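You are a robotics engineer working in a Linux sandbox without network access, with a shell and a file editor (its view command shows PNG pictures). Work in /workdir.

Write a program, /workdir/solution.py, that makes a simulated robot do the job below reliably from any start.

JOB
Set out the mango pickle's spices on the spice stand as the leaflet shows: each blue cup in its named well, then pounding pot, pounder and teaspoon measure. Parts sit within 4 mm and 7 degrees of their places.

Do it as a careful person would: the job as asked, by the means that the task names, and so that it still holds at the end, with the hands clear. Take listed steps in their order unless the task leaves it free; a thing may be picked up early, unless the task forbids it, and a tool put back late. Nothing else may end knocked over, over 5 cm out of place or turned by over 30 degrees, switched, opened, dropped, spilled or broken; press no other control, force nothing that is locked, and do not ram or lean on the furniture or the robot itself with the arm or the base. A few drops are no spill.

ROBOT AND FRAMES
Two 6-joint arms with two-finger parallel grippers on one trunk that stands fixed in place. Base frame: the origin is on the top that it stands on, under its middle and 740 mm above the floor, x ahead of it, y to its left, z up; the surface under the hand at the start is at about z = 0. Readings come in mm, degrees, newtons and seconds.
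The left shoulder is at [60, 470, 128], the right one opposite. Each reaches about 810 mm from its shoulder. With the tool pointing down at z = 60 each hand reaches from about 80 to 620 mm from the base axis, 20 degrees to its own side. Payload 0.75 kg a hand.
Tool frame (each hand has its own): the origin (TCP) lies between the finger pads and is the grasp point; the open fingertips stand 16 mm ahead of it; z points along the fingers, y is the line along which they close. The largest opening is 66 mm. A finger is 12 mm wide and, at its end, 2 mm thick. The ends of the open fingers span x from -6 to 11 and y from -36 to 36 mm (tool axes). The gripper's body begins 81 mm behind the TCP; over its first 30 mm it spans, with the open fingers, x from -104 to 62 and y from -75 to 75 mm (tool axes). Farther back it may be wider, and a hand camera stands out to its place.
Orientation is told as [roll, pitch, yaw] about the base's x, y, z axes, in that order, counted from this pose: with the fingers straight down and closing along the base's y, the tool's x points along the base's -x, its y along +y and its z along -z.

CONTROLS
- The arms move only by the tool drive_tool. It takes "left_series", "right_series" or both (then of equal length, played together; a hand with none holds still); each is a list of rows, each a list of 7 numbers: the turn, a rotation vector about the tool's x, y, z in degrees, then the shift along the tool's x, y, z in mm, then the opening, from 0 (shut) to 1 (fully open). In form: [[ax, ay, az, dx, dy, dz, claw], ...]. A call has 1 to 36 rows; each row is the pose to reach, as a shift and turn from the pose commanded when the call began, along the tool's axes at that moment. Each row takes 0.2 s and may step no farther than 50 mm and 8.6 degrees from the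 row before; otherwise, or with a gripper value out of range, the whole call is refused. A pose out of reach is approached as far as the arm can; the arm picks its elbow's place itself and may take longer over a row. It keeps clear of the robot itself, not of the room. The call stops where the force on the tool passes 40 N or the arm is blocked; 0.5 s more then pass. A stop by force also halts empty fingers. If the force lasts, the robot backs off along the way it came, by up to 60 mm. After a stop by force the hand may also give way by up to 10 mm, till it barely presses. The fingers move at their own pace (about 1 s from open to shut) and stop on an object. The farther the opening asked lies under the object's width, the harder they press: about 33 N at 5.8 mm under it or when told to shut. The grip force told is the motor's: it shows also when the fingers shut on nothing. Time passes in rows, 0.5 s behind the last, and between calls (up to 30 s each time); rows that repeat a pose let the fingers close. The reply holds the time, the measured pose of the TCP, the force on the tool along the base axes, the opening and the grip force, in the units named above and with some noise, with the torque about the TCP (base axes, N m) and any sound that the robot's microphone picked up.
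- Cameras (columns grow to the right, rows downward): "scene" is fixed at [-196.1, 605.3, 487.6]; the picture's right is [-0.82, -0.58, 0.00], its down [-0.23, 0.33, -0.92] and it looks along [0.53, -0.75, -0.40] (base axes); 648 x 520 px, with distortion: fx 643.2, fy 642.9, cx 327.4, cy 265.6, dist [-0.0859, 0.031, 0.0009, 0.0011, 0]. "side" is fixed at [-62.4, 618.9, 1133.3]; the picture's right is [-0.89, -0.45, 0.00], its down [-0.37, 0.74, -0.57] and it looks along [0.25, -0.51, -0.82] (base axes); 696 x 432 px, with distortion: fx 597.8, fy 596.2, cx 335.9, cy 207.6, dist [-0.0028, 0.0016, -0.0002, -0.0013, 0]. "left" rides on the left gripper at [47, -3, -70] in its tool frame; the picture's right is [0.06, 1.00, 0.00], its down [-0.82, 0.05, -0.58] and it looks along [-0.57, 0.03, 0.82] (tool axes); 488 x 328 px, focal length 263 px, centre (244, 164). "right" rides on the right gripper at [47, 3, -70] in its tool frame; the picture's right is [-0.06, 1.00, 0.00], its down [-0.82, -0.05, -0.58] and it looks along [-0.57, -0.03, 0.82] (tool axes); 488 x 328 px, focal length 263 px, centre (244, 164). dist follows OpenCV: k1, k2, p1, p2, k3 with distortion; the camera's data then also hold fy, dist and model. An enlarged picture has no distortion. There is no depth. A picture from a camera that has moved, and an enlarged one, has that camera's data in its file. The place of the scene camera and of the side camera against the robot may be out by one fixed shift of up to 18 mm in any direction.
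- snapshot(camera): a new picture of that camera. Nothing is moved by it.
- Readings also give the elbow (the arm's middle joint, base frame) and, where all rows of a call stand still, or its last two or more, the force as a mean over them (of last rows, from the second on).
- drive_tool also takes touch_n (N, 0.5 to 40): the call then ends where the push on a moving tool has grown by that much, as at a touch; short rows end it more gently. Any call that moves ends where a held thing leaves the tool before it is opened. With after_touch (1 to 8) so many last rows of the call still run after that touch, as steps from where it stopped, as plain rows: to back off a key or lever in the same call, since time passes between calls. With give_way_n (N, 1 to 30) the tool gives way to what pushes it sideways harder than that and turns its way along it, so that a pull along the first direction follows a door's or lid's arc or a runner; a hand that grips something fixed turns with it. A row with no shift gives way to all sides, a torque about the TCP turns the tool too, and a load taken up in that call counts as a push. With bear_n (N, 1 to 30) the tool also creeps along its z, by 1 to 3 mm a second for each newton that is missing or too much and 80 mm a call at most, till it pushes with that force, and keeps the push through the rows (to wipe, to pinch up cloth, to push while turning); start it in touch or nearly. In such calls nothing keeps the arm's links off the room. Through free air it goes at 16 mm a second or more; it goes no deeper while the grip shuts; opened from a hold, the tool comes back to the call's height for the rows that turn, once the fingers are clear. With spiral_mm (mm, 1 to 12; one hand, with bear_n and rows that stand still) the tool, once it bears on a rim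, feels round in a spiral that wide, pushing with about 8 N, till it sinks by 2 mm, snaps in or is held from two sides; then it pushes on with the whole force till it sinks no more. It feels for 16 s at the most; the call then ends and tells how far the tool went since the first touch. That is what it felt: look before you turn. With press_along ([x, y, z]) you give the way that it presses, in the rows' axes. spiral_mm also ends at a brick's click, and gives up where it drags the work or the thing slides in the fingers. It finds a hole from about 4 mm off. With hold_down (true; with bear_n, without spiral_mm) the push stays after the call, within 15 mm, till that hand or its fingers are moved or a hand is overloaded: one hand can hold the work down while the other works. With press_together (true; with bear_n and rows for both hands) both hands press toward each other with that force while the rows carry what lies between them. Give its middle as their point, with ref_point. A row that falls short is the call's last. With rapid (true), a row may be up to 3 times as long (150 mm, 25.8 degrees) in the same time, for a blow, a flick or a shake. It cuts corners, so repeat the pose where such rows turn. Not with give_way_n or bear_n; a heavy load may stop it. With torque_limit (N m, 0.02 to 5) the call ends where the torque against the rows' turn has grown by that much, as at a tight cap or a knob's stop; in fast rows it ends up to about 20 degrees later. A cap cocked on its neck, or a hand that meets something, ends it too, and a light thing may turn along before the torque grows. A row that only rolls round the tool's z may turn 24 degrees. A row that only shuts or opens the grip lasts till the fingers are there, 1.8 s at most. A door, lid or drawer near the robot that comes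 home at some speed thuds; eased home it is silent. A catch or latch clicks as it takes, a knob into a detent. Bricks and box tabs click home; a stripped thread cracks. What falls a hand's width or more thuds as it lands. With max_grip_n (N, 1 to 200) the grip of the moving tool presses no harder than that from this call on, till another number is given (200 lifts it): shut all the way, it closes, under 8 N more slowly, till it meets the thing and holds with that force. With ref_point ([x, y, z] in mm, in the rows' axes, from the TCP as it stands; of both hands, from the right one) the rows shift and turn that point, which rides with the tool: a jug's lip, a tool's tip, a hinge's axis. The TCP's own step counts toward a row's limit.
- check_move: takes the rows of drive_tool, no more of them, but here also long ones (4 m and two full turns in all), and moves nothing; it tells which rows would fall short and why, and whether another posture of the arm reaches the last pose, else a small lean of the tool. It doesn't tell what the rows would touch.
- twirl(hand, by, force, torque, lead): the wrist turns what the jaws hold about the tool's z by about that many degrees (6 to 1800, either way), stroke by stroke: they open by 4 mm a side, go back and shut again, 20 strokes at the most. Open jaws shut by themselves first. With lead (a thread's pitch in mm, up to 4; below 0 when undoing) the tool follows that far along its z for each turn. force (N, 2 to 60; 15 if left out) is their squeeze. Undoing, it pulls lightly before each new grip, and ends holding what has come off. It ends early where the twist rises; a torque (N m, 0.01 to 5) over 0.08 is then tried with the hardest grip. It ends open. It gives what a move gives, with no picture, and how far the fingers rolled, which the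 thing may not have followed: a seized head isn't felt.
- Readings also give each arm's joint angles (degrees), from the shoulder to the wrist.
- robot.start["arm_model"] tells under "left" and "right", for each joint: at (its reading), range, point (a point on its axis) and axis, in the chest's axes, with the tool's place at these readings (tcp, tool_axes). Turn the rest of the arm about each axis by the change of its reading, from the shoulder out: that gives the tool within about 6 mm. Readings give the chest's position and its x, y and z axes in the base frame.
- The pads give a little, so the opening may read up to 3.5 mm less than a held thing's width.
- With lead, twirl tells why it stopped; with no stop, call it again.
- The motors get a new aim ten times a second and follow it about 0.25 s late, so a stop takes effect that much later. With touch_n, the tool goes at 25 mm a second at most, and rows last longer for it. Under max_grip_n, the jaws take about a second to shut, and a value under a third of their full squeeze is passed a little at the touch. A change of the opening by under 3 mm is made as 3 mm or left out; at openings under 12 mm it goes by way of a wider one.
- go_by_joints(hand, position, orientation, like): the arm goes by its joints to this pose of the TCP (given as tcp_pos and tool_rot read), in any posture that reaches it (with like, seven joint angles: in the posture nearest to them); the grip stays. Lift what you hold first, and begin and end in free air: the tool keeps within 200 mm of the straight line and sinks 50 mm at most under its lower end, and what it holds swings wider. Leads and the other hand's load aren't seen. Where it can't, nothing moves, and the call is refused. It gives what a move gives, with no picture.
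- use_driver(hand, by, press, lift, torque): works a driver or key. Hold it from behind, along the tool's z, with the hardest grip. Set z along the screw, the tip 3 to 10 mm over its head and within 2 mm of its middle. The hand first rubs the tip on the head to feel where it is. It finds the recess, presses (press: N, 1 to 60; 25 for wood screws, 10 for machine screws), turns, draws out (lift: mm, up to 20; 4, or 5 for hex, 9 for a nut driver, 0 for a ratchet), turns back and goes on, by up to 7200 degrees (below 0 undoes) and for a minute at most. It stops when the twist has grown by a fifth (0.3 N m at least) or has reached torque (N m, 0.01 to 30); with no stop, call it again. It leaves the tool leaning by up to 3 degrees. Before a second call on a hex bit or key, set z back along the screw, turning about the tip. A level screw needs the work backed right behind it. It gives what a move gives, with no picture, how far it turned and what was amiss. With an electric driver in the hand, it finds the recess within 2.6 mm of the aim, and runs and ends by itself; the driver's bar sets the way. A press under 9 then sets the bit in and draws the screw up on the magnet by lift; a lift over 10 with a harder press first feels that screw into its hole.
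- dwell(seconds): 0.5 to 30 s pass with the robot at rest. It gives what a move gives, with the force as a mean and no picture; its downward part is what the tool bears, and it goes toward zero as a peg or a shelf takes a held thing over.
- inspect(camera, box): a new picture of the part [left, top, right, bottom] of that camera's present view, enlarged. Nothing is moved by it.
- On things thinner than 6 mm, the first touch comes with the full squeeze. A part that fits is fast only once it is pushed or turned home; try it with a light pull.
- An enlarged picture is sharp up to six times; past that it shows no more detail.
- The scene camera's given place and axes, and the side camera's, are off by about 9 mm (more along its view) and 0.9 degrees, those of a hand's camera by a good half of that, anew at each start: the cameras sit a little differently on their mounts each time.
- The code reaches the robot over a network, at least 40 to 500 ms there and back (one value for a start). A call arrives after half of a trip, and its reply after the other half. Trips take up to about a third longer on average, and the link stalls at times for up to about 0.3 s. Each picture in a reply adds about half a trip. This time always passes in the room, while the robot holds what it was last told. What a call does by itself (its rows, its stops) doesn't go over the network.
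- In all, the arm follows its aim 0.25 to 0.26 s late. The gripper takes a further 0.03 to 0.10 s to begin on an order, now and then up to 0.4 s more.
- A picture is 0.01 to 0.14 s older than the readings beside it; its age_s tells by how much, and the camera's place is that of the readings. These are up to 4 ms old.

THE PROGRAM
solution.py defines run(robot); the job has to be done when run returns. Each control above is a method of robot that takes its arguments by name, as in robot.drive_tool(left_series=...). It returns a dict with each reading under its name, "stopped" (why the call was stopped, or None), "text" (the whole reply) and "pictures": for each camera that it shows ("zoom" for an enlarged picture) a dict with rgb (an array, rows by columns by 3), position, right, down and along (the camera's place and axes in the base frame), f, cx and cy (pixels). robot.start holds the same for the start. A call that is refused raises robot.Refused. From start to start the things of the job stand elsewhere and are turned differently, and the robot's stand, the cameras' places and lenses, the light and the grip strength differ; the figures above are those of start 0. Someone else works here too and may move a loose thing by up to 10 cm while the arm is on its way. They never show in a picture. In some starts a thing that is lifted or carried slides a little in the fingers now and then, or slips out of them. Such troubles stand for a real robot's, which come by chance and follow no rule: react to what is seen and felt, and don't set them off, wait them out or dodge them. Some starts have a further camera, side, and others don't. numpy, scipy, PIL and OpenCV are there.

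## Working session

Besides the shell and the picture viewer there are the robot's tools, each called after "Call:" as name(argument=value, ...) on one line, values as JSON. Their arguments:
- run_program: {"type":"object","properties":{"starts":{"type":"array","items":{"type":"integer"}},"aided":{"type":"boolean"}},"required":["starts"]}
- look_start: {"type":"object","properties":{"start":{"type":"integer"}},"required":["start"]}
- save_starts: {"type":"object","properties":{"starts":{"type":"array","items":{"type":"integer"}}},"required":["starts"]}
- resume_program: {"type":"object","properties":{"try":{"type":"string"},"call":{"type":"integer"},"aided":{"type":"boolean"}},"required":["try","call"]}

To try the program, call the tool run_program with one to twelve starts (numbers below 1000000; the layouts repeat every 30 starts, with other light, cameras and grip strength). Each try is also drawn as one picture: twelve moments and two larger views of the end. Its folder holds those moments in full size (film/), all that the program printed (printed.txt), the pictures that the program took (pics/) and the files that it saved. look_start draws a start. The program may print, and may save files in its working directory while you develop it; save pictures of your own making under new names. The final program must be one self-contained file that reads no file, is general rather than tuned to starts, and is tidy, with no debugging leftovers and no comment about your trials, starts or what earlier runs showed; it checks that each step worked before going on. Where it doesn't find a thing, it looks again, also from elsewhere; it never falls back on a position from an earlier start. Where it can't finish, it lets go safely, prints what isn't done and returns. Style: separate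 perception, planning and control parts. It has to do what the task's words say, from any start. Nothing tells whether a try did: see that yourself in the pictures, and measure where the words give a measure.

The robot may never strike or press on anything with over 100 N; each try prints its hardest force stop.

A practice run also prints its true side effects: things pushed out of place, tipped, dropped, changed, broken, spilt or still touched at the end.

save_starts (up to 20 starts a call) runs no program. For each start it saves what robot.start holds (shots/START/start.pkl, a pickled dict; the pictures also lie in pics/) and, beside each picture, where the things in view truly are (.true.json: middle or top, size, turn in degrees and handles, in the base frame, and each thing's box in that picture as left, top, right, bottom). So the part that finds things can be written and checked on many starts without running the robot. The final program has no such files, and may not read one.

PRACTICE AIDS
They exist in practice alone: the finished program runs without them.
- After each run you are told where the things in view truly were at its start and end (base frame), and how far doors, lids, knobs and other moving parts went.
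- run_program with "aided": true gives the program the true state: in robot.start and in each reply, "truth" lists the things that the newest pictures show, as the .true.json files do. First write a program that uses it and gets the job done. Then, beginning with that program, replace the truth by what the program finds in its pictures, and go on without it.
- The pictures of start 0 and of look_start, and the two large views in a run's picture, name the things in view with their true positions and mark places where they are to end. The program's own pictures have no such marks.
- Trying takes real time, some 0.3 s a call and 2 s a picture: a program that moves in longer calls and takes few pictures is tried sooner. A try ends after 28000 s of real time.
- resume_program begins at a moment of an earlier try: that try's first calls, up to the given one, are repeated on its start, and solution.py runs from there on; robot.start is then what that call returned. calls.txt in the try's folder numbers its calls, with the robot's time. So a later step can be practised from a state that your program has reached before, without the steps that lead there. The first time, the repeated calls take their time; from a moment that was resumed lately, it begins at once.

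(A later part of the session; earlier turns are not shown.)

```bash
cd /workdir && cat src/a_model.py src/b_calib.py
```

```text
"""Set out the mango pickle's spices on the spice stand.

The hand cameras do all the seeing. The stand serves as a calibration target, so that
parts and hands are known in the *table frame*: origin on the table under the stand's
middle, x towards the stand's back, y to the left, z up. Lengths are mm, angles radians.

The file has five parts: models, calibration, perception, planning and control; the job
that ties them together comes last.
"""
import contextlib
import itertools
from dataclasses import dataclass, field

import cv2
import numpy as np
from scipy.ndimage import maximum_filter1d
from scipy.optimize import linear_sum_assignment
from scipy.spatial.transform import Rotation

# ======================================================================================
# Models: rigid motions, the robot, the stand and the parts
# ======================================================================================

DEG = np.pi / 180
DOWN = np.diag([-1.0, 1.0, -1.0])  # the tool's axes with the fingers straight down
inv = np.linalg.inv
norm = np.linalg.norm


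def rigid(rotation=np.eye(3), position=(0, 0, 0)):
    """4x4 poses from rotations and positions; either may be a stack."""
    rotation, position = np.asarray(rotation, float), np.asarray(position, float)
    pose = np.zeros(np.broadcast_shapes(rotation.shape[:-2], position.shape[:-1]) + (4, 4))
    pose[..., :3, :3], pose[..., :3, 3], pose[..., 3, 3] = rotation, position, 1
    return pose


def turn(axis, angle):
    """Rotation matrices about axis 0, 1 or 2."""
    angle = np.asarray(angle, float)
    i, j = (axis + 1) % 3, (axis + 2) % 3
    rotation = np.zeros(angle.shape + (3, 3))
    rotation[..., axis, axis] = 1
    rotation[..., i, i] = rotation[..., j, j] = np.cos(angle)
    rotation[..., j, i], rotation[..., i, j] = np.sin(angle), -np.sin(angle)
    return rotation


def from_twist(twist):
    """Poses from (rotation vector, shift)."""
    twist = np.asarray(twist, float)
    return rigid(Rotation.from_rotvec(twist[..., :3]).as_matrix(), twist[..., 3:])


def to_twist(pose):
    return np.concatenate([Rotation.from_matrix(pose[..., :3, :3]).as_rotvec(), pose[..., :3, 3]], -1)


def carry(pose, points):
    """Points (n, 3) as each of the poses places them."""
    return np.asarray(points, float) @ np.swapaxes(pose[..., :3, :3], -1, -2) + pose[..., None, :3, 3]


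def shifted(pose, shift):
    return rigid(position=shift) @ pose


def raised(pose, height):
    return shifted(pose, (0, 0, height))


def wrap(angle):
    return (angle + np.pi) % (2 * np.pi) - np.pi


def upright(position, yaw=0.0):
    return rigid(turn(2, yaw), position)


def yaw_of(pose):
    return np.arctan2(pose[..., 1, 0], pose[..., 0, 0])


def lean_of(pose):
    """The angle between a part's axis and the vertical."""
    return np.arccos(np.clip(pose[..., 2, 2], -1, 1))


def angle_between(first, second):
    return norm(to_twist(inv(first) @ second)[:3])


def tool_pose(position, yaw, pitch=0.0, roll=0.0):
    return rigid(turn(2, yaw) @ turn(1, pitch) @ turn(0, roll) @ DOWN, position)


def tool_angles(pose):
    """Yaw, pitch and roll of a tool pose."""
    return Rotation.from_matrix(pose[..., :3, :3] @ DOWN).as_euler("ZYX")


def ring(centre, radius, count):
    """Points and anticlockwise tangents of a level circle."""
    angle = np.arange(count) * 2 * np.pi / count
    cos, sin, zero = np.cos(angle), np.sin(angle), np.zeros(count)
    return np.asarray(centre) + radius * np.c_[cos, sin, zero], np.c_[-sin, cos, zero]


def line(start, end, count):
    """Points and tangents of a segment, without its ends."""
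    start, end = np.asarray(start, float), np.asarray(end, float)
    share = np.arange(1, count + 1)[:, None] / (count + 1)
    return start + share * (end - start), np.tile((end - start) / norm(end - start), (count, 1))


def join(pieces):
    """Concatenate tuples of arrays column by column."""
    return tuple(np.concatenate(column) for column in zip(*pieces))


def lattice(*axes):
    return np.array(list(itertools.product(*axes)), float)


# ---- The arms ------------------------------------------------------------------------

HANDS = ("left", "right")
SIDE = {"left": 1, "right": -1}
SHOULDER = {hand: np.array([60.0, 470.0 * side, 128.0]) for hand, side in SIDE.items()}
UPPER_ARM, FOREARM, HAND_LENGTH = np.array([60.0, 0.0, 300.0]), 300.0, 200.0
WRIST_TO_TOOL = np.array([[0.0, 0.0, 1.0], [0.0, 1.0, 0.0], [-1.0, 0.0, 0.0]])
FULL_OPENING = 66.0
PAD = np.array([2.0, 0.0, 8.0])  # midway between the pads, where they bite, tool frame
FINGERTIP = np.array([3.0, 0.0, 16.0])  # midway between the fingers' ends, tool frame
WALL_LINE = np.array([(-275.0, -473.0), (-225.0, -550.0), (-190.0, -570.0)])  # the upper arm stays left of it


def forward_kinematics(hand, joints):
    """The tool's pose in the base frame for six joint angles, counted as on the right arm."""
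    q = np.moveaxis(np.asarray(joints), -1, 0)
    upper = turn(2, q[0]) @ turn(1, q[1])
    fore = upper @ turn(1, q[2] - np.pi / 2)
    axes = fore @ turn(0, q[3]) @ turn(1, q[4]) @ turn(0, q[5]) @ WRIST_TO_TOOL
    wrist = SHOULDER[hand] + upper @ UPPER_ARM + FOREARM * fore[..., 0]
    return rigid(axes, wrist + HAND_LENGTH * axes[..., 2])


def wrist_from_shoulder(hand, pose):
    return pose[..., :3, 3] - HAND_LENGTH * pose[..., :3, 2] - SHOULDER[hand]


def lean_limit(hand, waist, stand):
    """The shoulder angle down to which the upper arm may lean back and keep off the wall and its sill."""
    waists, leans = np.arange(-180, 181, 3) * DEG, np.arange(0, -70, -0.25) * DEG
    outwards = np.c_[np.cos(waists), np.sin(waists), 0 * waists][:, None]
    tops = carry(inv(stand), SHOULDER[hand] + UPPER_ARM[2] * np.sin(leans)[:, None] * outwards)
    clear = np.cumprod(tops[..., 1] > np.interp(tops[..., 0], *WALL_LINE.T), 1).sum(1)
    return np.interp(waist, waists, leans[np.maximum(clear - 1, 0)])


def within_reach(hand, pose, stand, span=596.0):
    """Poses moved level, if need be, till the wrist is neither too far from the shoulder nor too near."""
    wrist = wrist_from_shoulder(hand, pose)
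    radius, height = norm(wrist[..., :2], axis=-1), wrist[..., 2]
    elbow = turn(1, lean_limit(hand, np.arctan2(wrist[..., 1], wrist[..., 0]), stand)) @ UPPER_ARM
    nearest = elbow[..., 0] + np.sqrt(np.maximum(FOREARM ** 2 - (height - elbow[..., 2]) ** 2, 0))
    share = np.clip(radius, nearest, np.sqrt(span ** 2 - height ** 2)) / radius
    return shifted(pose, (share - 1)[..., None] * wrist * [1, 1, 0])


def inverse_kinematics(hand, pose):
    """The elbow-up joint angles for tool poses in the base frame."""
    wrist = wrist_from_shoulder(hand, pose)
    upper, crook = norm(UPPER_ARM), np.arctan2(UPPER_ARM[0], UPPER_ARM[2])
    span = np.clip(norm(wrist, axis=-1), 20, upper + FOREARM - 0.01)
    waist = np.arctan2(wrist[..., 1], wrist[..., 0])
    shoulder = (np.arctan2(norm(wrist[..., :2], axis=-1), wrist[..., 2]) - crook
                - np.arccos((upper ** 2 + span ** 2 - FOREARM ** 2) / (2 * upper * span)))
    elbow = np.pi + crook - np.arccos((upper ** 2 + FOREARM ** 2 - span ** 2) / (2 * upper * FOREARM))
    fore = turn(2, waist) @ turn(1, shoulder + elbow - np.pi / 2)
    rest = np.swapaxes(fore, -1, -2) @ pose[..., :3, :3] @ WRIST_TO_TOOL.T
    return np.stack([waist, shoulder, elbow, np.arctan2(rest[..., 1, 0], -rest[..., 2, 0]),
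                     np.arccos(np.clip(rest[..., 0, 0], -1, 1)),
                     np.arctan2(rest[..., 0, 1], rest[..., 0, 2])], -1)


def gravity_load(joints):
    """The weight's torque on each joint, in rough proportion."""
    q = np.moveaxis(np.asarray(joints), -1, 0)
    dip = q[1] + q[2] - np.pi / 2
    wrist = 0.25 * (np.cos(dip) * np.cos(q[4]) - np.sin(dip) * np.sin(q[4]) * np.cos(q[3]))
    elbow = 0.6 * np.cos(dip) + wrist
    return np.stack([0 * dip, np.sin(q[1] + 0.2) + elbow, elbow, 0 * dip, wrist, 0 * dip], -1)


# A finger's cross-sections: z, its span in x, its span in y beyond half the opening.
FINGER_SECTIONS = np.array([[16, -2, 8.2, 0, 2.3], [-14, -12.7, 14.3, 3, 14.8], [-33, -20, 19, 5, 23],
                            [-42, -28, 27, 6, 26], [-52, -28, 27, 6, 26], [-70, -20, 20, 6, 26]])


def finger_corners(opening, side, depths):
    """Corners of one finger's cross-sections at these tool z."""
    table = FINGER_SECTIONS[::-1]
    back, front, inner, outer = (np.interp(depths, table[:, 0], table[:, k]) for k in range(1, 5))
    return np.concatenate([np.c_[x, side * (opening / 2 + y), depths]
                           for x in (back, (back + front) / 2, front) for y in (inner, outer)])


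# ---- The stand -----------------------------------------------------------------------

SPICES = ("turmeric", "chilli", "hing", "mustard", "salt")
ORDER = SPICES + ("pot", "pounder", "spoon")  # the leaflet's steps
BOARD_TOP, STAND_TOP = 8.0, 40.0
BOARD_HALF, STAND_HALF = np.array([120.0, 330.0]), np.array([102.0, 134.0])
WELL_FLOOR, HOLE_FLOOR, PEG_TOP = 30.0, 18.0, 50.0
POT_WELL, POUNDER_HOLE = np.array([-32.0, 0.0]), np.array([-78.0, 78.0])
SPOKE = {name: (2 - k) * 42 * DEG for k, name in enumerate(SPICES)}
WELLS = {name: POT_WELL + 96 * np.array([np.cos(a), np.sin(a)]) for name, a in SPOKE.items()}
PEGS = lattice((-87.5, -68.5), (-117, -57))
PEG_HALF = np.array([2.5, 5.0])
WOOD, WHITE = np.array([160.0, 100.0, 60.0]), np.array([215.0, 215.0, 212.0])
LABEL_COLOUR = dict(zip(SPICES, np.array([[235.0, 195, 70], [205, 80, 60], [225, 222, 180],
                                          [70, 65, 45], [235, 235, 235]])))

# Where each part's foot belongs. A cup's label lies on its -x side, the spoon's bowl on its +x side.
PLACES = {name: upright([*WELLS[name], WELL_FLOOR]) for name in SPICES}
PLACES["pot"] = upright([*POT_WELL, WELL_FLOOR])
PLACES["pounder"] = upright([*POUNDER_HOLE, HOLE_FLOOR])
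PLACES["spoon"] = upright([-78.0, -66.5, STAND_TOP], 90 * DEG)


def rectangle(half, z):
    """Corners of a level rectangle about the origin, anticlockwise."""
    return np.c_[np.array([[-1, -1], [1, -1], [1, 1], [-1, 1]]) * half, np.full(4, z)]


def label_corners(name):
    spoke = upright([*POT_WELL, 0], SPOKE[name])
    return carry(spoke, rectangle((6.55, 20.1), STAND_TOP) + [59.3, 0, 0])


# ---- The parts -----------------------------------------------------------------------

class Turned:
    """A solid of revolution standing on the origin, given by (radius, height) pairs."""

    def __init__(self, profile, material=None, bore=0.0):
        self.radii, self.heights = np.array(profile, float).T
        self.radius, self.height = self.radii.max(), self.heights[-1]
        self.material, self.hollow = material, bore
        self.skin = np.concatenate([ring((0, 0, z), r, 16)[0] for r, z in profile])
        # points that show the part's material (weight above zero) or its contents (below zero)
        if bore:
            points = np.vstack([ring((0, 0, self.height), bore + 0.5, 24)[0], ring((0, 0, self.height - 3), 10, 6)[0]])
            self.probes = points, np.repeat([1.0, -1.0], [24, 6])
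        else:
            heights = np.linspace(0.25, 0.95, 4) * self.height
            points = np.vstack([ring((0, 0, z), np.interp(z, self.heights, self.radii) - 1, 10)[0] for z in heights])
            self.probes = points, np.ones(len(points))

    def distance(self, points):
        """Roughly how far points lie outside the solid; negative inside."""
        z = points[..., 2]
        radial = norm(points[..., :2], axis=-1) - np.interp(z, self.heights, self.radii)
        return corner_distance(radial, np.maximum(-z, z - self.height))

    def creases(self, eye):
        """Points and tangents that may lie on the outline as seen from the eye."""
        pieces = [ring((0, 0, z), r, int(2.4 * r) + 12) for r, z in zip(self.radii, self.heights)]
        bearing, reach = np.arctan2(eye[1], eye[0]), max(norm(eye[:2]), 1e-6)
        for r0, r1, z0, z1 in zip(self.radii, self.radii[1:], self.heights, self.heights[1:]):
            cosine = (r0 - (z0 - eye[2]) * (r1 - r0) / (z1 - z0)) / reach
            if abs(cosine) < 1 and z1 - z0 > 4:
                for angle in bearing + np.arccos(cosine) * np.array([-1, 1]):
                    cos, sin = np.cos(angle), np.sin(angle)
                    pieces.append(line((r0 * cos, r0 * sin, z0), (r1 * cos, r1 * sin, z1), int((z1 - z0) / 2.5)))
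        return join(pieces)

    def mouth(self):
        """The inner edge of the rim."""
        return ring((0, 0, self.height), self.hollow, 60)

    def hulls(self):
        """Convex pieces that together cover the solid."""
        return [self.skin[k:k + 32] for k in range(0, len(self.skin) - 16, 16)]


class Spoon:
    """The teaspoon measure, lying along x about its middle with the bowl at +x."""
    BOWL = Turned([(14.2, 0), (15, 1), (15, 16)], bore=12.45)
    BOWL_AT = np.array([44.5, 0.0, 0.0])
    HANDLE_AT, HANDLE_HALF, ROUNDING = np.array([-14.0, 0.0, 8.0]), np.array([45.5, 6.0, 8.0]), 1.3
    radius, height, material, hollow = 60.0, 16.0, "pale wood", 0.0

    def __init__(self):
        self.handle = self.HANDLE_AT + lattice(*[(-1, 1)] * 3) * self.HANDLE_HALF
        self.skin = np.vstack([self.BOWL.skin + self.BOWL_AT,
                               self.HANDLE_AT + lattice(np.linspace(-1, 1, 8), (-1, 1), (-1, 1)) * self.HANDLE_HALF])
        points = np.vstack([lattice(np.linspace(-56, 22, 5), (-4, 4), (14,)), ring(self.BOWL_AT + [0, 0, 13], 13, 8)[0],
                            lattice((-50, -10), (-17, 17), (7,))])
        self.probes = points, np.repeat([1.0, -1.0], [18, 4])

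    def distance(self, points):
        return np.minimum(self.BOWL.distance(points - self.BOWL_AT),
                          box_distance(points - self.HANDLE_AT, self.HANDLE_HALF - self.ROUNDING) - self.ROUNDING)

    def creases(self, eye):
        points, tangents = self.BOWL.creases(eye - self.BOWL_AT)
        pieces = [(points + self.BOWL_AT, tangents)]
        core = self.HANDLE_AT + lattice(*[(-1, 1)] * 3) * (self.HANDLE_HALF - self.ROUNDING)
        for start, end in itertools.combinations(core, 2):
            if np.count_nonzero(start != end) == 1:
                across = np.cross(end - start, eye - start)
                across *= self.ROUNDING / (norm(across) + 1e-9)
                pieces += [line(start + k * across, end + k * across, 24 if start[0] != end[0] else 6) for k in (-1, 1)]
        return join(pieces)

    def mouth(self):
        points, tangents = self.BOWL.mouth()
        return points + self.BOWL_AT, tangents

    def hulls(self):
        return [self.BOWL.skin + self.BOWL_AT, self.handle]


def corner_distance(first, second):
    """Distance to the meet of two half spaces at right angles, from the distance to each."""
    return np.hypot(np.maximum(first, 0), np.maximum(second, 0)) + np.minimum(np.maximum(first, second), 0)


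def box_distance(points, half):
    beyond = np.abs(points) - half
    return norm(np.maximum(beyond, 0), axis=-1) + np.minimum(beyond.max(-1), 0)


CUP = Turned([(23.4, 0), (24.85, 1.5), (24.85, 35.8)], "blue", bore=23.2)
POT = Turned([(26, 0), (27, 1), (27, 11.5), (25, 16), (25, 41), (28, 49.2), (27.3, 50)], "brass")
POUNDER = Turned([(7, 0), (11, 4), (11, 23), (7, 39.5), (6.9, 87), (9.5, 93), (9.5, 101.8), (5.8, 106)], "brass")
HOLDER = Turned([(20, 0), (20, 20)])  # the pounder's socket on the work board
SPOON = Spoon()

# How each is held: the point between the pads, the width there, and the squeeze in N.
GRASPS = {CUP: ((0, 0, 25.5), 50.0, 18.0), POT: ((0, 0, 42), 55.0, 33.0),
          POUNDER: ((0, 0, 96), 19.0, 33.0), SPOON: ((-28, 0, 12), 12.0, 33.0)}
SHAPES = {**dict.fromkeys(SPICES, CUP), "pot": POT, "pounder": POUNDER, "spoon": SPOON}


def on_stand(spots):
    return (np.abs(spots) < STAND_HALF).all(-1)


def support_height(spots, well_radius=7):
    """The height of what a part stands on at these spots (n, 2); it drops into a well within the radius."""
    height = np.where((np.abs(spots) < BOARD_HALF + 10).all(-1), BOARD_TOP, 0)
    height = np.where(on_stand(spots), STAND_TOP, height)
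    for name in ORDER[:-1]:
        height = np.where(norm(spots - PLACES[name][:2, 3], axis=-1) < well_radius, PLACES[name][2, 3], height)
    return height


def sunk(shape, pose):
    """Whether a part at this pose would reach into what it stands on."""
    skin = carry(pose, shape.skin)
    lowest = skin[skin[:, 2].argmin()]
    return lowest[2] < support_height(lowest[:2], 27) - 5


def unsteady(shape, pose):
    """Whether a part at this pose is tilted or raised, or stands across an edge."""
    return (lean_of(pose) > 3 * DEG or pose[2, 3] > support_height(pose[:2, 3]) + 4
            or np.ptp(support_height(carry(pose, shape.skin)[:, :2], 0)) > 0)


def seat_depth(shape, pose):
    """How deep a part at this pose sits in a well, in a socket or between the pegs."""
    if on_stand(pose[:2, 3]):
        brim = PEG_TOP if shape is SPOON else STAND_TOP
    else:
        brim = BOARD_TOP + HOLDER.height if shape is POUNDER else 0
    return max(brim - pose[2, 3], 0) if lean_of(pose) < 20 * DEG else 0


# ======================================================================================
# Calibration: where the hands and their cameras truly are
# ======================================================================================

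class Calibration:
    """A Kalman filter over the stand's place and the errors in both arms' readings."""
    ARM_SPREAD = {"joints": np.array([1.0, 0.7, 0.7, 3.0, 3.0, 3.0]) * DEG,
                  "flex": np.array([0.01, 0.5, 0.7, 0.01, 1.5, 0.01]) * DEG,
                  "base": np.array([5.0, 5.0, 4.0]),
                  "mount": np.r_[[0.5 * DEG] * 3, 5.0, 4.0, 6.0],
                  "local": np.r_[[0.15 * DEG] * 3, 0.7, 0.7, 0.9]}
    LOCAL_RANGE = 15 * DEG  # joint travel over which the local error is renewed

    def __init__(self, mounts):
        self.nominal_mount = mounts
        self.slots, spread = {"stand": slice(0, 3)}, [300.0, 300.0, 30 * DEG]
        for hand, (key, values) in itertools.product(HANDS, self.ARM_SPREAD.items()):
            self.slots[hand, key] = slice(len(spread), len(spread) + len(values))
            spread += list(values)
        self.spread = np.array(spread)
        self.state, self.covariance = np.zeros(len(spread)), np.diag(self.spread ** 2)
        self.posture = {}

    def stand(self, state=None):
        """The table frame in the base frame."""
        x, y, yaw = (self.state if state is None else state)[self.slots["stand"]]
        return upright((x, y, 0), yaw)

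    def seed_stand(self, pose):
        self.state[self.slots["stand"]] = *pose[:2, 3], yaw_of(pose)

    def mount(self, hand, state=None):
        """The camera in the tool frame."""
        state = self.state if state is None else state
        return self.nominal_mount[hand] @ from_twist(state[self.slots[hand, "mount"]])

    def tool(self, hand, reading, state=None):
        """The tool's true pose in the table frame for a pose as the robot reads it."""
        state = self.state if state is None else state
        offsets, flex, base, local = (state[self.slots[hand, key]] for key in ("joints", "flex", "base", "local"))
        joints = inverse_kinematics(hand, reading)
        pose = forward_kinematics(hand, joints + offsets + flex * gravity_load(joints))
        pose = rigid(from_twist(local)[:3, :3] @ pose[..., :3, :3], pose[..., :3, 3] + base + local[3:])
        return inv(self.stand(state)) @ pose

    def camera(self, hand, reading, state=None):
        return self.tool(hand, reading, state) @ self.mount(hand, state)

    def reading_for(self, hand, pose):
        """What the robot has to read for the tool to be truly at this pose."""
        reading = self.stand() @ pose
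        for _ in range(4):
            reading = reading @ inv(self.tool(hand, reading)) @ pose
        return reading

    def note_posture(self, hand, reading):
        """Let the local error fade as the arm leaves the posture where it was measured."""
        joints = inverse_kinematics(hand, reading)
        travel = norm((joints - self.posture.get(hand, joints)) * [1, 1, 1, 0.5, 0.5, 0.3])
        self.posture[hand] = joints
        keep = np.ones(len(self.state))
        keep[self.slots[hand, "local"]] = np.exp(-travel / self.LOCAL_RANGE)
        self.state *= keep
        self.covariance = self.covariance * np.outer(keep, keep) + np.diag((1 - keep ** 2) * self.spread ** 2)

    def _linearise(self, predict, state):
        pose, steps = predict(state), 1e-4 * self.spread
        moved = np.array([predict(state + step) for step in np.diag(steps)])
        return pose, to_twist(inv(pose) @ moved).T / steps

    def expect(self, predict):
        """The pose that predict(state) gives at present, and its information matrix."""
        pose, jacobian = self._linearise(predict, self.state)
        return pose, inv(jacobian @ self.covariance @ jacobian.T + np.eye(6) * 1e-9)

    def update(self, predict, fit):
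        """Take in a fit of the pose that predict(state) models."""
        state = self.state
        for _ in range(3):
            pose, jacobian = self._linearise(predict, state)
            prior = jacobian @ self.covariance @ jacobian.T
            gain = self.covariance @ jacobian.T @ inv(np.eye(6) + fit.information @ prior)
            miss = to_twist(inv(fit.pose) @ pose) + jacobian @ (self.state - state)
            state = self.state - gain @ (fit.information @ miss + fit.gradient)
        self.state = state
        self.covariance = self.covariance - gain @ fit.information @ jacobian @ self.covariance
        self.covariance = (self.covariance + self.covariance.T) / 2
```

```bash
cd /workdir && cat src/c1_view.py src/c2_parts.py
```

```text
# ======================================================================================
# Perception: fitting the models to the hand cameras' pictures
# ======================================================================================

class View:
    """One picture of a hand camera, with the readings that go with it."""

    def __init__(self, hand, picture, reading, opening):
        self.hand, self.reading, self.opening = hand, reading, opening
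        self.rgb = cv2.GaussianBlur(picture["rgb"].astype(np.float32), (0, 0), 0.6)
        self.focal, self.centre = picture["f"], np.array([picture["cx"], picture["cy"]]) - 0.5
        self.frame = np.pad(np.ones(np.subtract(self.rgb.shape[:2], 4), np.uint8), 2)
        self.free = self.frame  # the pixels that the fingers leave free
        self.pose = None  # the camera in the table frame
        self.tint = self.materials = None

    def project(self, pose, points):
        """Pixels of an object's points, for its pose in the camera's frame."""
        local = carry(pose, points)
        return self.centre + self.focal * local[..., :2] / np.maximum(local[..., 2:], 1.0)

    def pixels(self, points):
        """Pixels of points in the table frame."""
        return self.project(inv(self.pose), points)

    def ground(self, pixels, height):
        """Where the rays through these pixels meet a level plane."""
        rays = np.c_[(pixels - self.centre) / self.focal, np.ones(len(pixels))] @ self.pose[:3, :3].T
        return self.pose[:3, 3] + rays * (height - self.pose[2, 3]) / np.minimum(rays[:, 2:], -1e-3)

    def cover(self, pose, hulls, margin):
        """The pixels that these convex bodies cover, grown by a margin in mm."""
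        mask = np.zeros_like(self.frame)
        for hull in hulls:
            depth = carry(pose, hull)[:, 2]
            if depth.min() > 1:
                outline = cv2.convexHull(self.project(pose, hull).round().astype(np.int32))
                cv2.fillConvexPoly(mask, outline, 1)
                cv2.polylines(mask, [outline], True, 1, 1 + int(2 * margin * self.focal / depth.max()))
        return mask

    def free_of(self, parts, margin=3.0):
        """The pixels that show neither the fingers nor these parts."""
        free = self.free.copy()
        for part in parts:
            free[self.cover(inv(self.pose) @ part.pose, part.shape.hulls(), margin) > 0] = 0
        return free

    def mask_fingers(self, mount):
        hulls = [finger_corners(self.opening, side, FINGER_SECTIONS[k:k + 2, 0])
                 for side in (-1, 1) for k in range(len(FINGER_SECTIONS) - 1)]
        self.free = self.frame & ~self.cover(inv(mount), hulls, 1.0)


def sample(image, pixels, interpolation=cv2.INTER_LINEAR):
    """An image's values at pixels (..., 2); zero outside it."""
    flat = np.clip(pixels.reshape(-1, 2), -9999, 9999).astype(np.float32)
    grid = np.resize(flat, (len(flat) // 1024 + 1, 1024, 2))
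    values = cv2.remap(image, grid, None, interpolation)
    return values.reshape(-1, *image.shape[2:])[:len(flat)].reshape(pixels.shape[:-1] + image.shape[2:])


def shows(mask, pixels):
    return sample(mask, pixels, cv2.INTER_NEAREST) > 0


def edge_set(curve, step=(0, 0, 0), weight=1.0):
    """Model edges: points, tangents, the colour change towards the tangent's right, weights."""
    points, tangents = curve
    return points, tangents, np.tile(np.asarray(step, float), (len(points), 1)), np.full(len(points), weight)


def find_edges(image, pixels, normals, steps, reach):
    """Offset along each normal to the best matching edge, and how clear that edge is (0 to 1)."""
    offsets = np.arange(-reach - 1, reach + 1.01, 0.5)
    probes = pixels[:, None] + offsets[:, None] * normals[:, None]
    sideways = normals[:, None, ::-1] * [1, -1]
    profile = sum(sample(image, probes + k * sideways) for k in (-1, 0, 1)) / 3
    level = np.maximum(profile.mean(1, keepdims=True), 20)
    profile = level * (profile / level) ** 2.2 / 2.2  # undo the camera's gamma
    slope, offsets = profile[:, 2:] - profile[:, :-2], offsets[1:-1]
    size = norm(steps, axis=1, keepdims=True)
    score = np.where(size > 0, np.einsum("nsc,nc->ns", slope, steps / (size + 1e-9)), norm(slope, axis=2))
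    rows, peak = np.arange(len(pixels)), np.argmax((score * np.exp(-0.5 * (offsets / reach) ** 2))[:, 1:-1], 1) + 1
    for _ in range(2):
        uphill = np.argmax([score[rows, peak + k] for k in (-1, 0, 1)], 0) - 1
        peak = np.clip(peak + uphill, 1, len(offsets) - 2)
    before, top, after = (score[rows, peak + k] for k in (-1, 0, 1))
    offset = offsets[peak] + 0.5 * np.clip(0.5 * (before - after) / np.minimum(before - 2 * top + after, -1e-6), -1, 1)
    return offset, np.where((top >= before) & (top >= after) & (top > 5), np.clip(top / 25, 0, 1), 0)


@dataclass
class Fit:
    """A pose in the camera's frame, with what the picture alone tells about it."""
    pose: np.ndarray
    information: np.ndarray
    gradient: np.ndarray
    seen: float  # the summed weight of the model edges in view
    matched: float  # and of those that the picture bears out

    @property
    def support(self):
        return self.matched / max(self.seen, 1.0)


def fit_edges(view, image, free, model, pose, prior, reaches, tolerance=1.0):
    """Move a model's edges onto the picture's, searching less far each round.

    model(eye) gives the edges to be seen from a point in the model's frame;
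    prior is the expected pose with its information matrix.
    """
    fit = Fit(pose, np.zeros((6, 6)), np.zeros(6), 0.0, 0.0)
    for reach in reaches:
        edges = model(inv(pose)[:3, 3])
        pixels = view.project(pose, edges[0])
        normals = (view.project(pose, edges[0] + 0.1 * edges[1]) - pixels)[:, ::-1] * [-1, 1]
        normals /= norm(normals, axis=1, keepdims=True) + 1e-12
        inside = np.all([shows(free, pixels + k * reach * normals) for k in (-1, 0, 1)], 0)
        if inside.sum() < 6:
            continue
        points, steps, weights, normals = edges[0][inside], edges[2][inside], edges[3][inside], normals[inside]
        offsets, clarity = find_edges(image, pixels[inside], normals, steps, reach)
        found = pixels[inside] + offsets[:, None] * normals
        for _ in range(4):
            local = carry(pose, points)
            miss = ((view.project(pose, points) - found) * normals).sum(1)
            pull = np.c_[normals, -(normals * local[:, :2]).sum(1) / local[:, 2]] * view.focal / local[:, 2:]
            pull = pull @ pose[:3, :3]
            jacobian = np.c_[np.cross(points, pull), pull]
            trust = weights * clarity / (1 + (miss / (0.25 * reach)) ** 2) / (0.3 * reach) ** 2
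            fit = Fit(pose, jacobian.T @ (trust[:, None] * jacobian), jacobian.T @ (trust * miss),
                      weights.sum(), weights[(clarity > 0) & (np.abs(miss) < tolerance)].sum())
            gradient = fit.gradient + prior[1] @ to_twist(inv(prior[0]) @ pose)
            pose = pose @ from_twist(-np.linalg.solve(fit.information + prior[1], gradient))
    return fit


# ---- The fingers tell how the camera sits on the hand ---------------------------------

def nominal_mount(picture, reading):
    axes = Rotation.from_matrix(np.transpose([picture["right"], picture["down"], picture["along"]]))
    return inv(reading) @ rigid(axes.as_matrix(), picture["position"])


def fit_fingers(view, prior):
    """The tool's pose in the camera's frame, from the fingers' outlines."""
    outline = [((14.26, 14.8, -14), (8.1, 2.17, 15.95), 14), ((7, 0, 16.2), (-1.75, -0.15, 15.9), 5),
               ((-1.75, -0.15, 15.9), (-16.25, 3.9, -24), 14)]
    pieces = []
    for side, (start, end, count) in itertools.product((-1, 1), outline):
        points, tangents = line(*((np.array([start, end]) + [0, view.opening / 2, 0]) * [1, side, 1]), count)
        pieces.append(edge_set((points, side * tangents), (1, 1, 1)))
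    fits = [fit_edges(view, view.rgb, view.frame, lambda eye: join(pieces), shifted(prior[0], shift), prior,
                      (30, 20, 20, 12, 12, 8, 5, 3, 2)) for shift in lattice((0, -7, 7), (0, -9, 9), (0,))]
    return max(fits, key=lambda fit: fit.matched)


# ---- The stand -----------------------------------------------------------------------

def polygon_edges(corners, counts, step, weight=1.0):
    return [edge_set(line(start, end, count), step, weight)
            for start, end, count in zip(corners, np.roll(corners, -1, 0), itertools.cycle(counts))]


def _printed_edges():
    pieces = [edge_set(ring((*POT_WELL, STAND_TOP), 29.2, 48), weight=0.2),
              edge_set(ring((*POUNDER_HOLE, STAND_TOP), 12.8, 24), weight=0.2)]
    for name in SPICES:
        pieces += polygon_edges(label_corners(name), (4, 13), WOOD - LABEL_COLOUR[name])
        pieces.append(edge_set(ring((*WELLS[name], STAND_TOP), 26.4, 48), weight=0.2))
    return join(pieces)


PRINTED_EDGES = _printed_edges()


def stand_edges(eye):
    """The labels, the wells, the stand's outline against the work board, and the pegs' tops if near."""
    pieces, corners = [PRINTED_EDGES], rectangle(STAND_HALF, STAND_TOP)
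    for start, end in zip(corners, np.roll(corners, -1, 0)):
        facing = np.cross(end - start, [0, 0, 1]) @ (eye - start) / (norm(end - start) * eye[2])
        if not 0 < facing < 0.25:  # at a glancing angle the stand's side mirrors the board
            drop = [0, 0, BOARD_TOP - STAND_TOP] if facing > 0 else 0
            pieces.append(edge_set(line(start + drop, end + drop, 40), WHITE - WOOD, 0.5))
    for peg in PEGS[norm(np.c_[PEGS, np.full(4, PEG_TOP)] - eye, axis=1) < 125]:
        pieces += polygon_edges(rectangle(PEG_HALF - 0.3, PEG_TOP - 0.4) + [*peg, 0], (3, 7), (0.2, -1, 0.5))
    return join(pieces)


def fit_stand(view, free, pose, prior):
    return fit_edges(view, view.rgb, free, stand_edges, pose, prior, (10, 8, 5, 3, 2, 2))


class StandFinder:
    """Finds the stand in a picture from above, where the camera's pose is only roughly known."""
    CELL = 2.0

    def __init__(self):
        plan = np.full((130, 166, 3), WHITE, np.float32)
        plan[:5] = plan[-5:] = WOOD
        middle = np.array(plan.shape[1::-1]) / 2 - 0.5
        for corners, colour in [(rectangle(STAND_HALF, 0), WOOD)] + [(label_corners(n), LABEL_COLOUR[n]) for n in SPICES]:
            outline = np.round(16 * (corners[:, 1::-1] / self.CELL + middle)).astype(np.int32)
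            cv2.fillConvexPoly(plan, outline, colour.tolist(), shift=4)
        self.templates = {}
        for degrees in range(-12, 13, 3):
            turned = cv2.warpAffine(plan, cv2.getRotationMatrix2D(middle, degrees, 1), plan.shape[1::-1],
                                    borderMode=cv2.BORDER_REPLICATE)
            self.templates[degrees * DEG] = self._contrast(turned, np.ones(plan.shape[:2]))

    def _contrast(self, image, known):
        logs, known = np.log(image + 10), known.astype(np.float32)[..., None]
        layers = np.dstack([logs.mean(2), -2 * np.diff(logs, axis=2)]) * known
        fine, broad = (cv2.GaussianBlur(layers, (0, 0), width / self.CELL)
                       / (cv2.GaussianBlur(known, (0, 0), width / self.CELL)[..., None] + 1e-4) for width in (2.5, 9))
        return np.tanh(4 * (fine - broad) * known)

    def _match(self, view, free, pose, span):
        """The stand's pose in the camera's frame, sought in the plane of its top as pose has it."""
        size = np.array(self.templates[0].shape[:2])
        xs, ys = ((np.arange(n) - (n - 1) / 2) * self.CELL for n in size + 2 * int(span / self.CELL))
        pixels = view.project(pose, np.stack(np.broadcast_arrays(xs[:, None], ys, STAND_TOP), -1))
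        plan = self._contrast(sample(view.rgb, pixels), shows(free, pixels))
        scores = np.array([cv2.matchTemplate(plan, template, cv2.TM_CCORR) for template in self.templates.values()])
        best, *cell = np.unravel_index(scores.argmax(), scores.shape)
        shift = (cell - (np.array(scores.shape[1:]) - 1) / 2) * self.CELL
        return pose @ upright((*shift, 0), list(self.templates)[best])

    def find(self, view, free, pose, span):
        """The best fit within span of the expected pose, or None."""
        best, loose = None, np.diag([100.0] * 3 + [1e-3] * 3)
        for lean in sorted(lattice((0, 4, -4), (0, 4, -4), (0,)), key=norm):
            start = self._match(view, free, from_twist(np.r_[lean * DEG, 0, 0, 0]) @ pose, span)
            fit = fit_stand(view, free, start, (start, loose))
            if fit.matched > 70 and fit.support > (best.support if best else 0.55):
                best = fit
                if best.support > 0.7:
                    break
        return best


# ---- The parts -----------------------------------------------------------------------

SPICE_TINT = dict(zip(SPICES, np.array([[0.33, 2.2], [0.89, 0.7], [-0.01, 0.08], [0.02, 0.35], [-0.01, -0.04]])))
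BOARD_PROBES = lattice(np.arange(-112, 113, 8), np.r_[-322:-150:8, 154:323:8], (BOARD_TOP,))


def board_colours(view):
    """Unclipped colours of the white work board, scaled to a brightness of one."""
    pixels = view.pixels(BOARD_PROBES)
    colours = sample(view.rgb, pixels)[shows(view.free, pixels)]
    low, high = colours.min(1), colours.max(1)
    colours = colours[(high < 245) & (low > 90) & (low > 0.7 * high)]
    return colours / colours.mean(1, keepdims=True)


def ramp(value, low, high):
    return np.clip((value - low) / (high - low), 0, 1).astype(np.float32)


def tint_view(view, white):
    """Give the view its white-balanced log colour ratios, and from them a map of each material."""
    view.tint = -np.diff(np.log(view.rgb / white + 8), axis=2).astype(np.float32)
    red, yellow = view.tint[..., 0], view.tint[..., 1]
    warm = ramp(red, 0.03, 0.11) * ramp(view.rgb[..., 0], 15, 35)
    view.materials = {"blue": ramp(-red - yellow, 0.15, 0.55) * ramp(view.rgb[..., 2], 30, 60),
                      "brass": ramp(yellow - red, 0.14, 0.36) * warm,
                      "pale wood": ramp(yellow - 1.2 * red, -0.01, 0.1) * warm}


def outline(shape, eye):
    """Points and tangents of a shape's outline from the eye, with the outside to their right."""
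    points, tangents = shape.creases(eye)
    sight = (eye - points) / norm(eye - points, axis=1, keepdims=True)
    right = np.cross(tangents, sight)
    size = norm(right, axis=1, keepdims=True)
    rays = points[:, None] + np.r_[-100:-12:4, -12:12:1, 12:100:4][:, None] * sight[:, None]
    inside = [shape.distance(rays + side * 0.25 * (right / (size + 1e-9))[:, None]).min(1) < 0 for side in (-1, 1)]
    keep = (inside[0] != inside[1]) & (size[:, 0] > 0.1)
    return points[keep], (tangents * np.where(inside[0], 1, -1)[:, None])[keep]


def near_lip(shape, eye):
    """The inner edge of the rim on the eye's side, with the opening to its right."""
    points, tangents = shape.mouth()
    near = (np.cross(tangents, [0, 0, 1]) * (eye - points)).sum(1) > -6
    return points[near], -tangents[near]


def fit_part(view, free, shape, pose, information, strict):
    """How well a part's outline is made out near a pose (0 if too poorly), how much of it, and the fitted pose.

    The outline is fitted first to the map of its material, then finely to the colours.
    """
    hidden = 0 if shape is SPOON else seat_depth(shape, pose)

    def edges(eye, step):
        pieces = [edge_set(outline(shape, eye), step)]
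        if shape is CUP:
            pieces.append(edge_set(near_lip(shape, eye), step, 0.5))
        elif shape is SPOON and not any(step) and eye[2] > shape.height:
            pieces.append(edge_set(shape.mouth(), (1, 1, 1), 0.5))
        columns = join(pieces)
        return tuple(column[columns[0][:, 2] > hidden - 1] for column in columns)

    start = inv(view.pose) @ pose
    prior = start, information + np.diag([0, 0, 0 if shape is SPOON else 1e8, 0, 0, 0])
    reach = np.clip(6 * view.focal / norm(start[:3, 3]), 5, 16)
    material = np.dstack([100 + 80 * cv2.GaussianBlur(view.materials[shape.material], (0, 0), 0.8)] * 3)
    rough = fit_edges(view, material, free, lambda eye: edges(eye, (-1, -1, -1)), start, prior,
                      [reach] + [r for r in (11, 7) if r < reach] + [4, 3], 2.0)
    fine = fit_edges(view, view.rgb, free, lambda eye: edges(eye, (1, 0, -1) if shape is CUP else (0, 0, 0)),
                     rough.pose, prior, (2.5, 2))
    # seen from above, the pounder's shaft mirrors its surroundings and is missing from the map
    support = min(rough.support + (0.35 if shape is POUNDER and not strict else 0), 1.2 * fine.support)
    share = fine.seen / max(edges(inv(start)[:3, 3], (0, 0, 0))[3].sum(), 1)
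    good = support > 0.6 and support * share > (0.45 if strict else 0.33)
    return good * (support + fine.support) / 2, fine.matched, view.pose @ fine.pose


def best_fit(view, free, shape, guesses, strict=False):
    """The part's pose from the best of these (pose, information), or None.

    The first guess is the likely one; any other has to fit well, clearly better, and explain about as much.
    """
    best, bar, least = None, 0.0, 0.0
    for rank, (pose, information) in enumerate(guesses):
        score, matched, pose = fit_part(view, free, shape, pose, information, strict)
        if score > bar and matched > least and (rank == 0 or not sunk(shape, pose)):
            best, bar = pose, score + 0.08 * (rank == 0)
        if rank == 0:
            least = 0.8 * matched
        bar = max(bar, 0.7)
        if bar > 0.92:
            break
    return best


def spread_information(turns, shifts):
    """Information matrix for these standard deviations, in degrees and mm."""
    return np.diag(1 / np.r_[np.multiply(turns, DEG), shifts] ** 2)


def standing_guesses(shape, pose, handled):
    """Where a free part may be: level on its support near this pose or, if that is in doubt, tilted."""
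    spot = carry(pose, [(0, 0, shape.height / 2)])[0, :2]
    level = upright((*spot, support_height(spot)), yaw_of(pose))
    yield level, spread_information((1, 1, 8), (6, 6, 2))
    if handled or unsteady(shape, pose):
        loose = spread_information((8, 8, 8), (6, 6, 5))
        yield pose, loose
        for tilt in ((15, 0), (-15, 0), (0, 15), (0, -15)):
            yield raised(level, 4.5) @ from_twist([*np.multiply(tilt, DEG), 0, 0, 0, 0]), loose


def held_guesses(tool, grip):
    """Where a held part may be: it can slide and swing only between the pads."""
    axes = grip[:3, :3]
    to_pads = np.block([[axes, 0 * axes], [np.cross(grip[:3, 3] - PAD, axes.T).T, axes]])
    yield tool @ grip, to_pads.T @ spread_information((1, 3, 1), (3, 0.7, 3)) @ to_pads
    for swing, x, z in ((0, 0, 6), (0, 6, 0), (0, -6, 0), (10, 0, 2), (-10, 0, 2), (22, 0, 2), (-22, 0, 2)):
        slide = rigid(turn(1, swing * DEG), PAD + [x, 0, z]) @ rigid(position=-PAD)
        yield tool @ slide @ grip, to_pads.T @ spread_information((1.5, 8, 1.5), (4, 0.7, 4)) @ to_pads


def straightened(shape, pose):
    """The pose set upright about the grasp point, if it leans no more than a fit may err."""
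    point = np.array(GRASPS[shape][0], float)
    level = upright(carry(pose, [point])[0], yaw_of(pose)) @ rigid(position=-point)
    return level if lean_of(pose) < 3 * DEG else pose


def in_range(view, points):
    """Whether points are near enough, and seen steeply enough, for a good fit."""
    sight = view.pose[:3, 3] - points
    return (norm(sight, axis=-1) < 460) & (norm(sight[..., :2], axis=-1) < 1.4 * sight[..., 2] + 45)


def likely_poses(view, free, shape, count):
    """Upright poses at which the shape's probes fall on its material, the best first."""
    material = cv2.dilate(view.materials[shape.material] * free, np.ones((3, 3)))
    middle = shape.height / 2 + BOARD_TOP
    scale = view.focal / (view.pose[2, 3] - middle)
    stride = int(np.clip(2 * scale, 2, 6))
    near = cv2.distanceTransform((material < 0.7).astype(np.uint8), cv2.DIST_L2, 3) < shape.hollow * scale + 2
    seeds = np.argwhere(near[::stride, ::stride])[:, ::-1] * float(stride)
    spots = view.ground(seeds, middle)[:, :2]
    for _ in range(2):
        spots = view.ground(seeds, support_height(spots)[:, None] + shape.height / 2)[:, :2]
    spots = spots[(spots[:, 0] < 175) & in_range(view, np.c_[spots, np.full(len(spots), middle)])]
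    if not len(spots):
        return []
    yaws = np.arange(0, 360, 5 if shape is SPOON else 360) * DEG
    poses = upright(np.c_[spots, support_height(spots)][:, None], yaws).reshape(-1, 4, 4)
    evidence = np.where(free > 0, material - 0.5, 0).astype(np.float32)
    points, weights = shape.probes
    scores = sample(evidence, view.project(inv(view.pose) @ poses, points)) @ weights / np.abs(weights).sum()
    best = []
    while len(best) < count and scores.max() > 0.2:
        best.append(poses[scores.argmax()])
        scores[norm(poses[:, :2, 3] - best[-1][:2, 3], axis=1) < 20] = 0
    return best


def spice_tint(view, free, pose):
    """The median tint of what is in the cup at this pose, or None if too little of it shows."""
    cup = inv(view.pose) @ pose
    mouth = cv2.erode(view.cover(cup, [ring((0, 0, CUP.height), 21, 24)[0]], 0), np.ones((3, 3)))
    heap = view.cover(cup, [ring((0, 0, 26), 16, 24)[0]], 0) & mouth & free
    heap = (heap > 0) & (view.materials["blue"] < 0.3)
    tints = view.tint[heap & (view.rgb.max(2) < 247)]
    return np.median(tints, 0) if len(tints) >= max(60, 0.1 * heap.sum()) else None


class Label:
    """The evidence for where round a cup its label sits, by direction in the table frame."""
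    BEARINGS = np.arange(360) * DEG
    ARC, HEIGHTS = 94.5 * DEG, np.linspace(20.5, 26.5, 5)

    def __init__(self):
        self.evidence, self.doubt = np.zeros(360), np.pi

    def add(self, view, free, pose):
        normals = np.c_[np.cos(self.BEARINGS), np.sin(self.BEARINGS), np.zeros(360)]
        local = CUP.radius * normals[:, None] + self.HEIGHTS[:, None] * [0, 0, 1]
        points = carry(pose @ upright((0, 0, 0), -yaw_of(pose)), local)
        pixels, sight = view.pixels(points), view.pose[:3, 3] - points[:, 2]
        distance = norm(sight, axis=1)
        detail = (normals * sight).sum(1) / distance * view.focal / distance  # pixels per mm of wall
        bare, level = sample(view.materials["blue"], pixels).mean(1), sample(view.rgb, pixels)[..., 2].mean(1)
        bare *= ramp(level / (maximum_filter1d(level * bare, 21, mode="wrap") + 1), 0.5, 0.9)  # a label may be dark
        self.evidence += np.clip(detail - 0.25, 0, None) ** 2 * shows(free, pixels).all(1) * (1 - 2 * bare)

    def estimate(self, expected):
        """The label's likeliest bearing, and how far off that may be."""
        within = np.abs(wrap(self.BEARINGS[:, None] - self.BEARINGS)) <= self.ARC / 2
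        score = within @ self.evidence
        good = score > score.max() - 0.2
        middle = self.BEARINGS[np.argmax(within @ good + good)]
        offsets = wrap(self.BEARINGS[good] - middle)
        doubt = np.ptp(offsets) / 2
        if doubt > 10 * DEG and good[round(expected / DEG) % 360]:
            return expected, doubt
        return middle + np.median(offsets[np.abs(offsets) < np.pi / 2]), doubt
```

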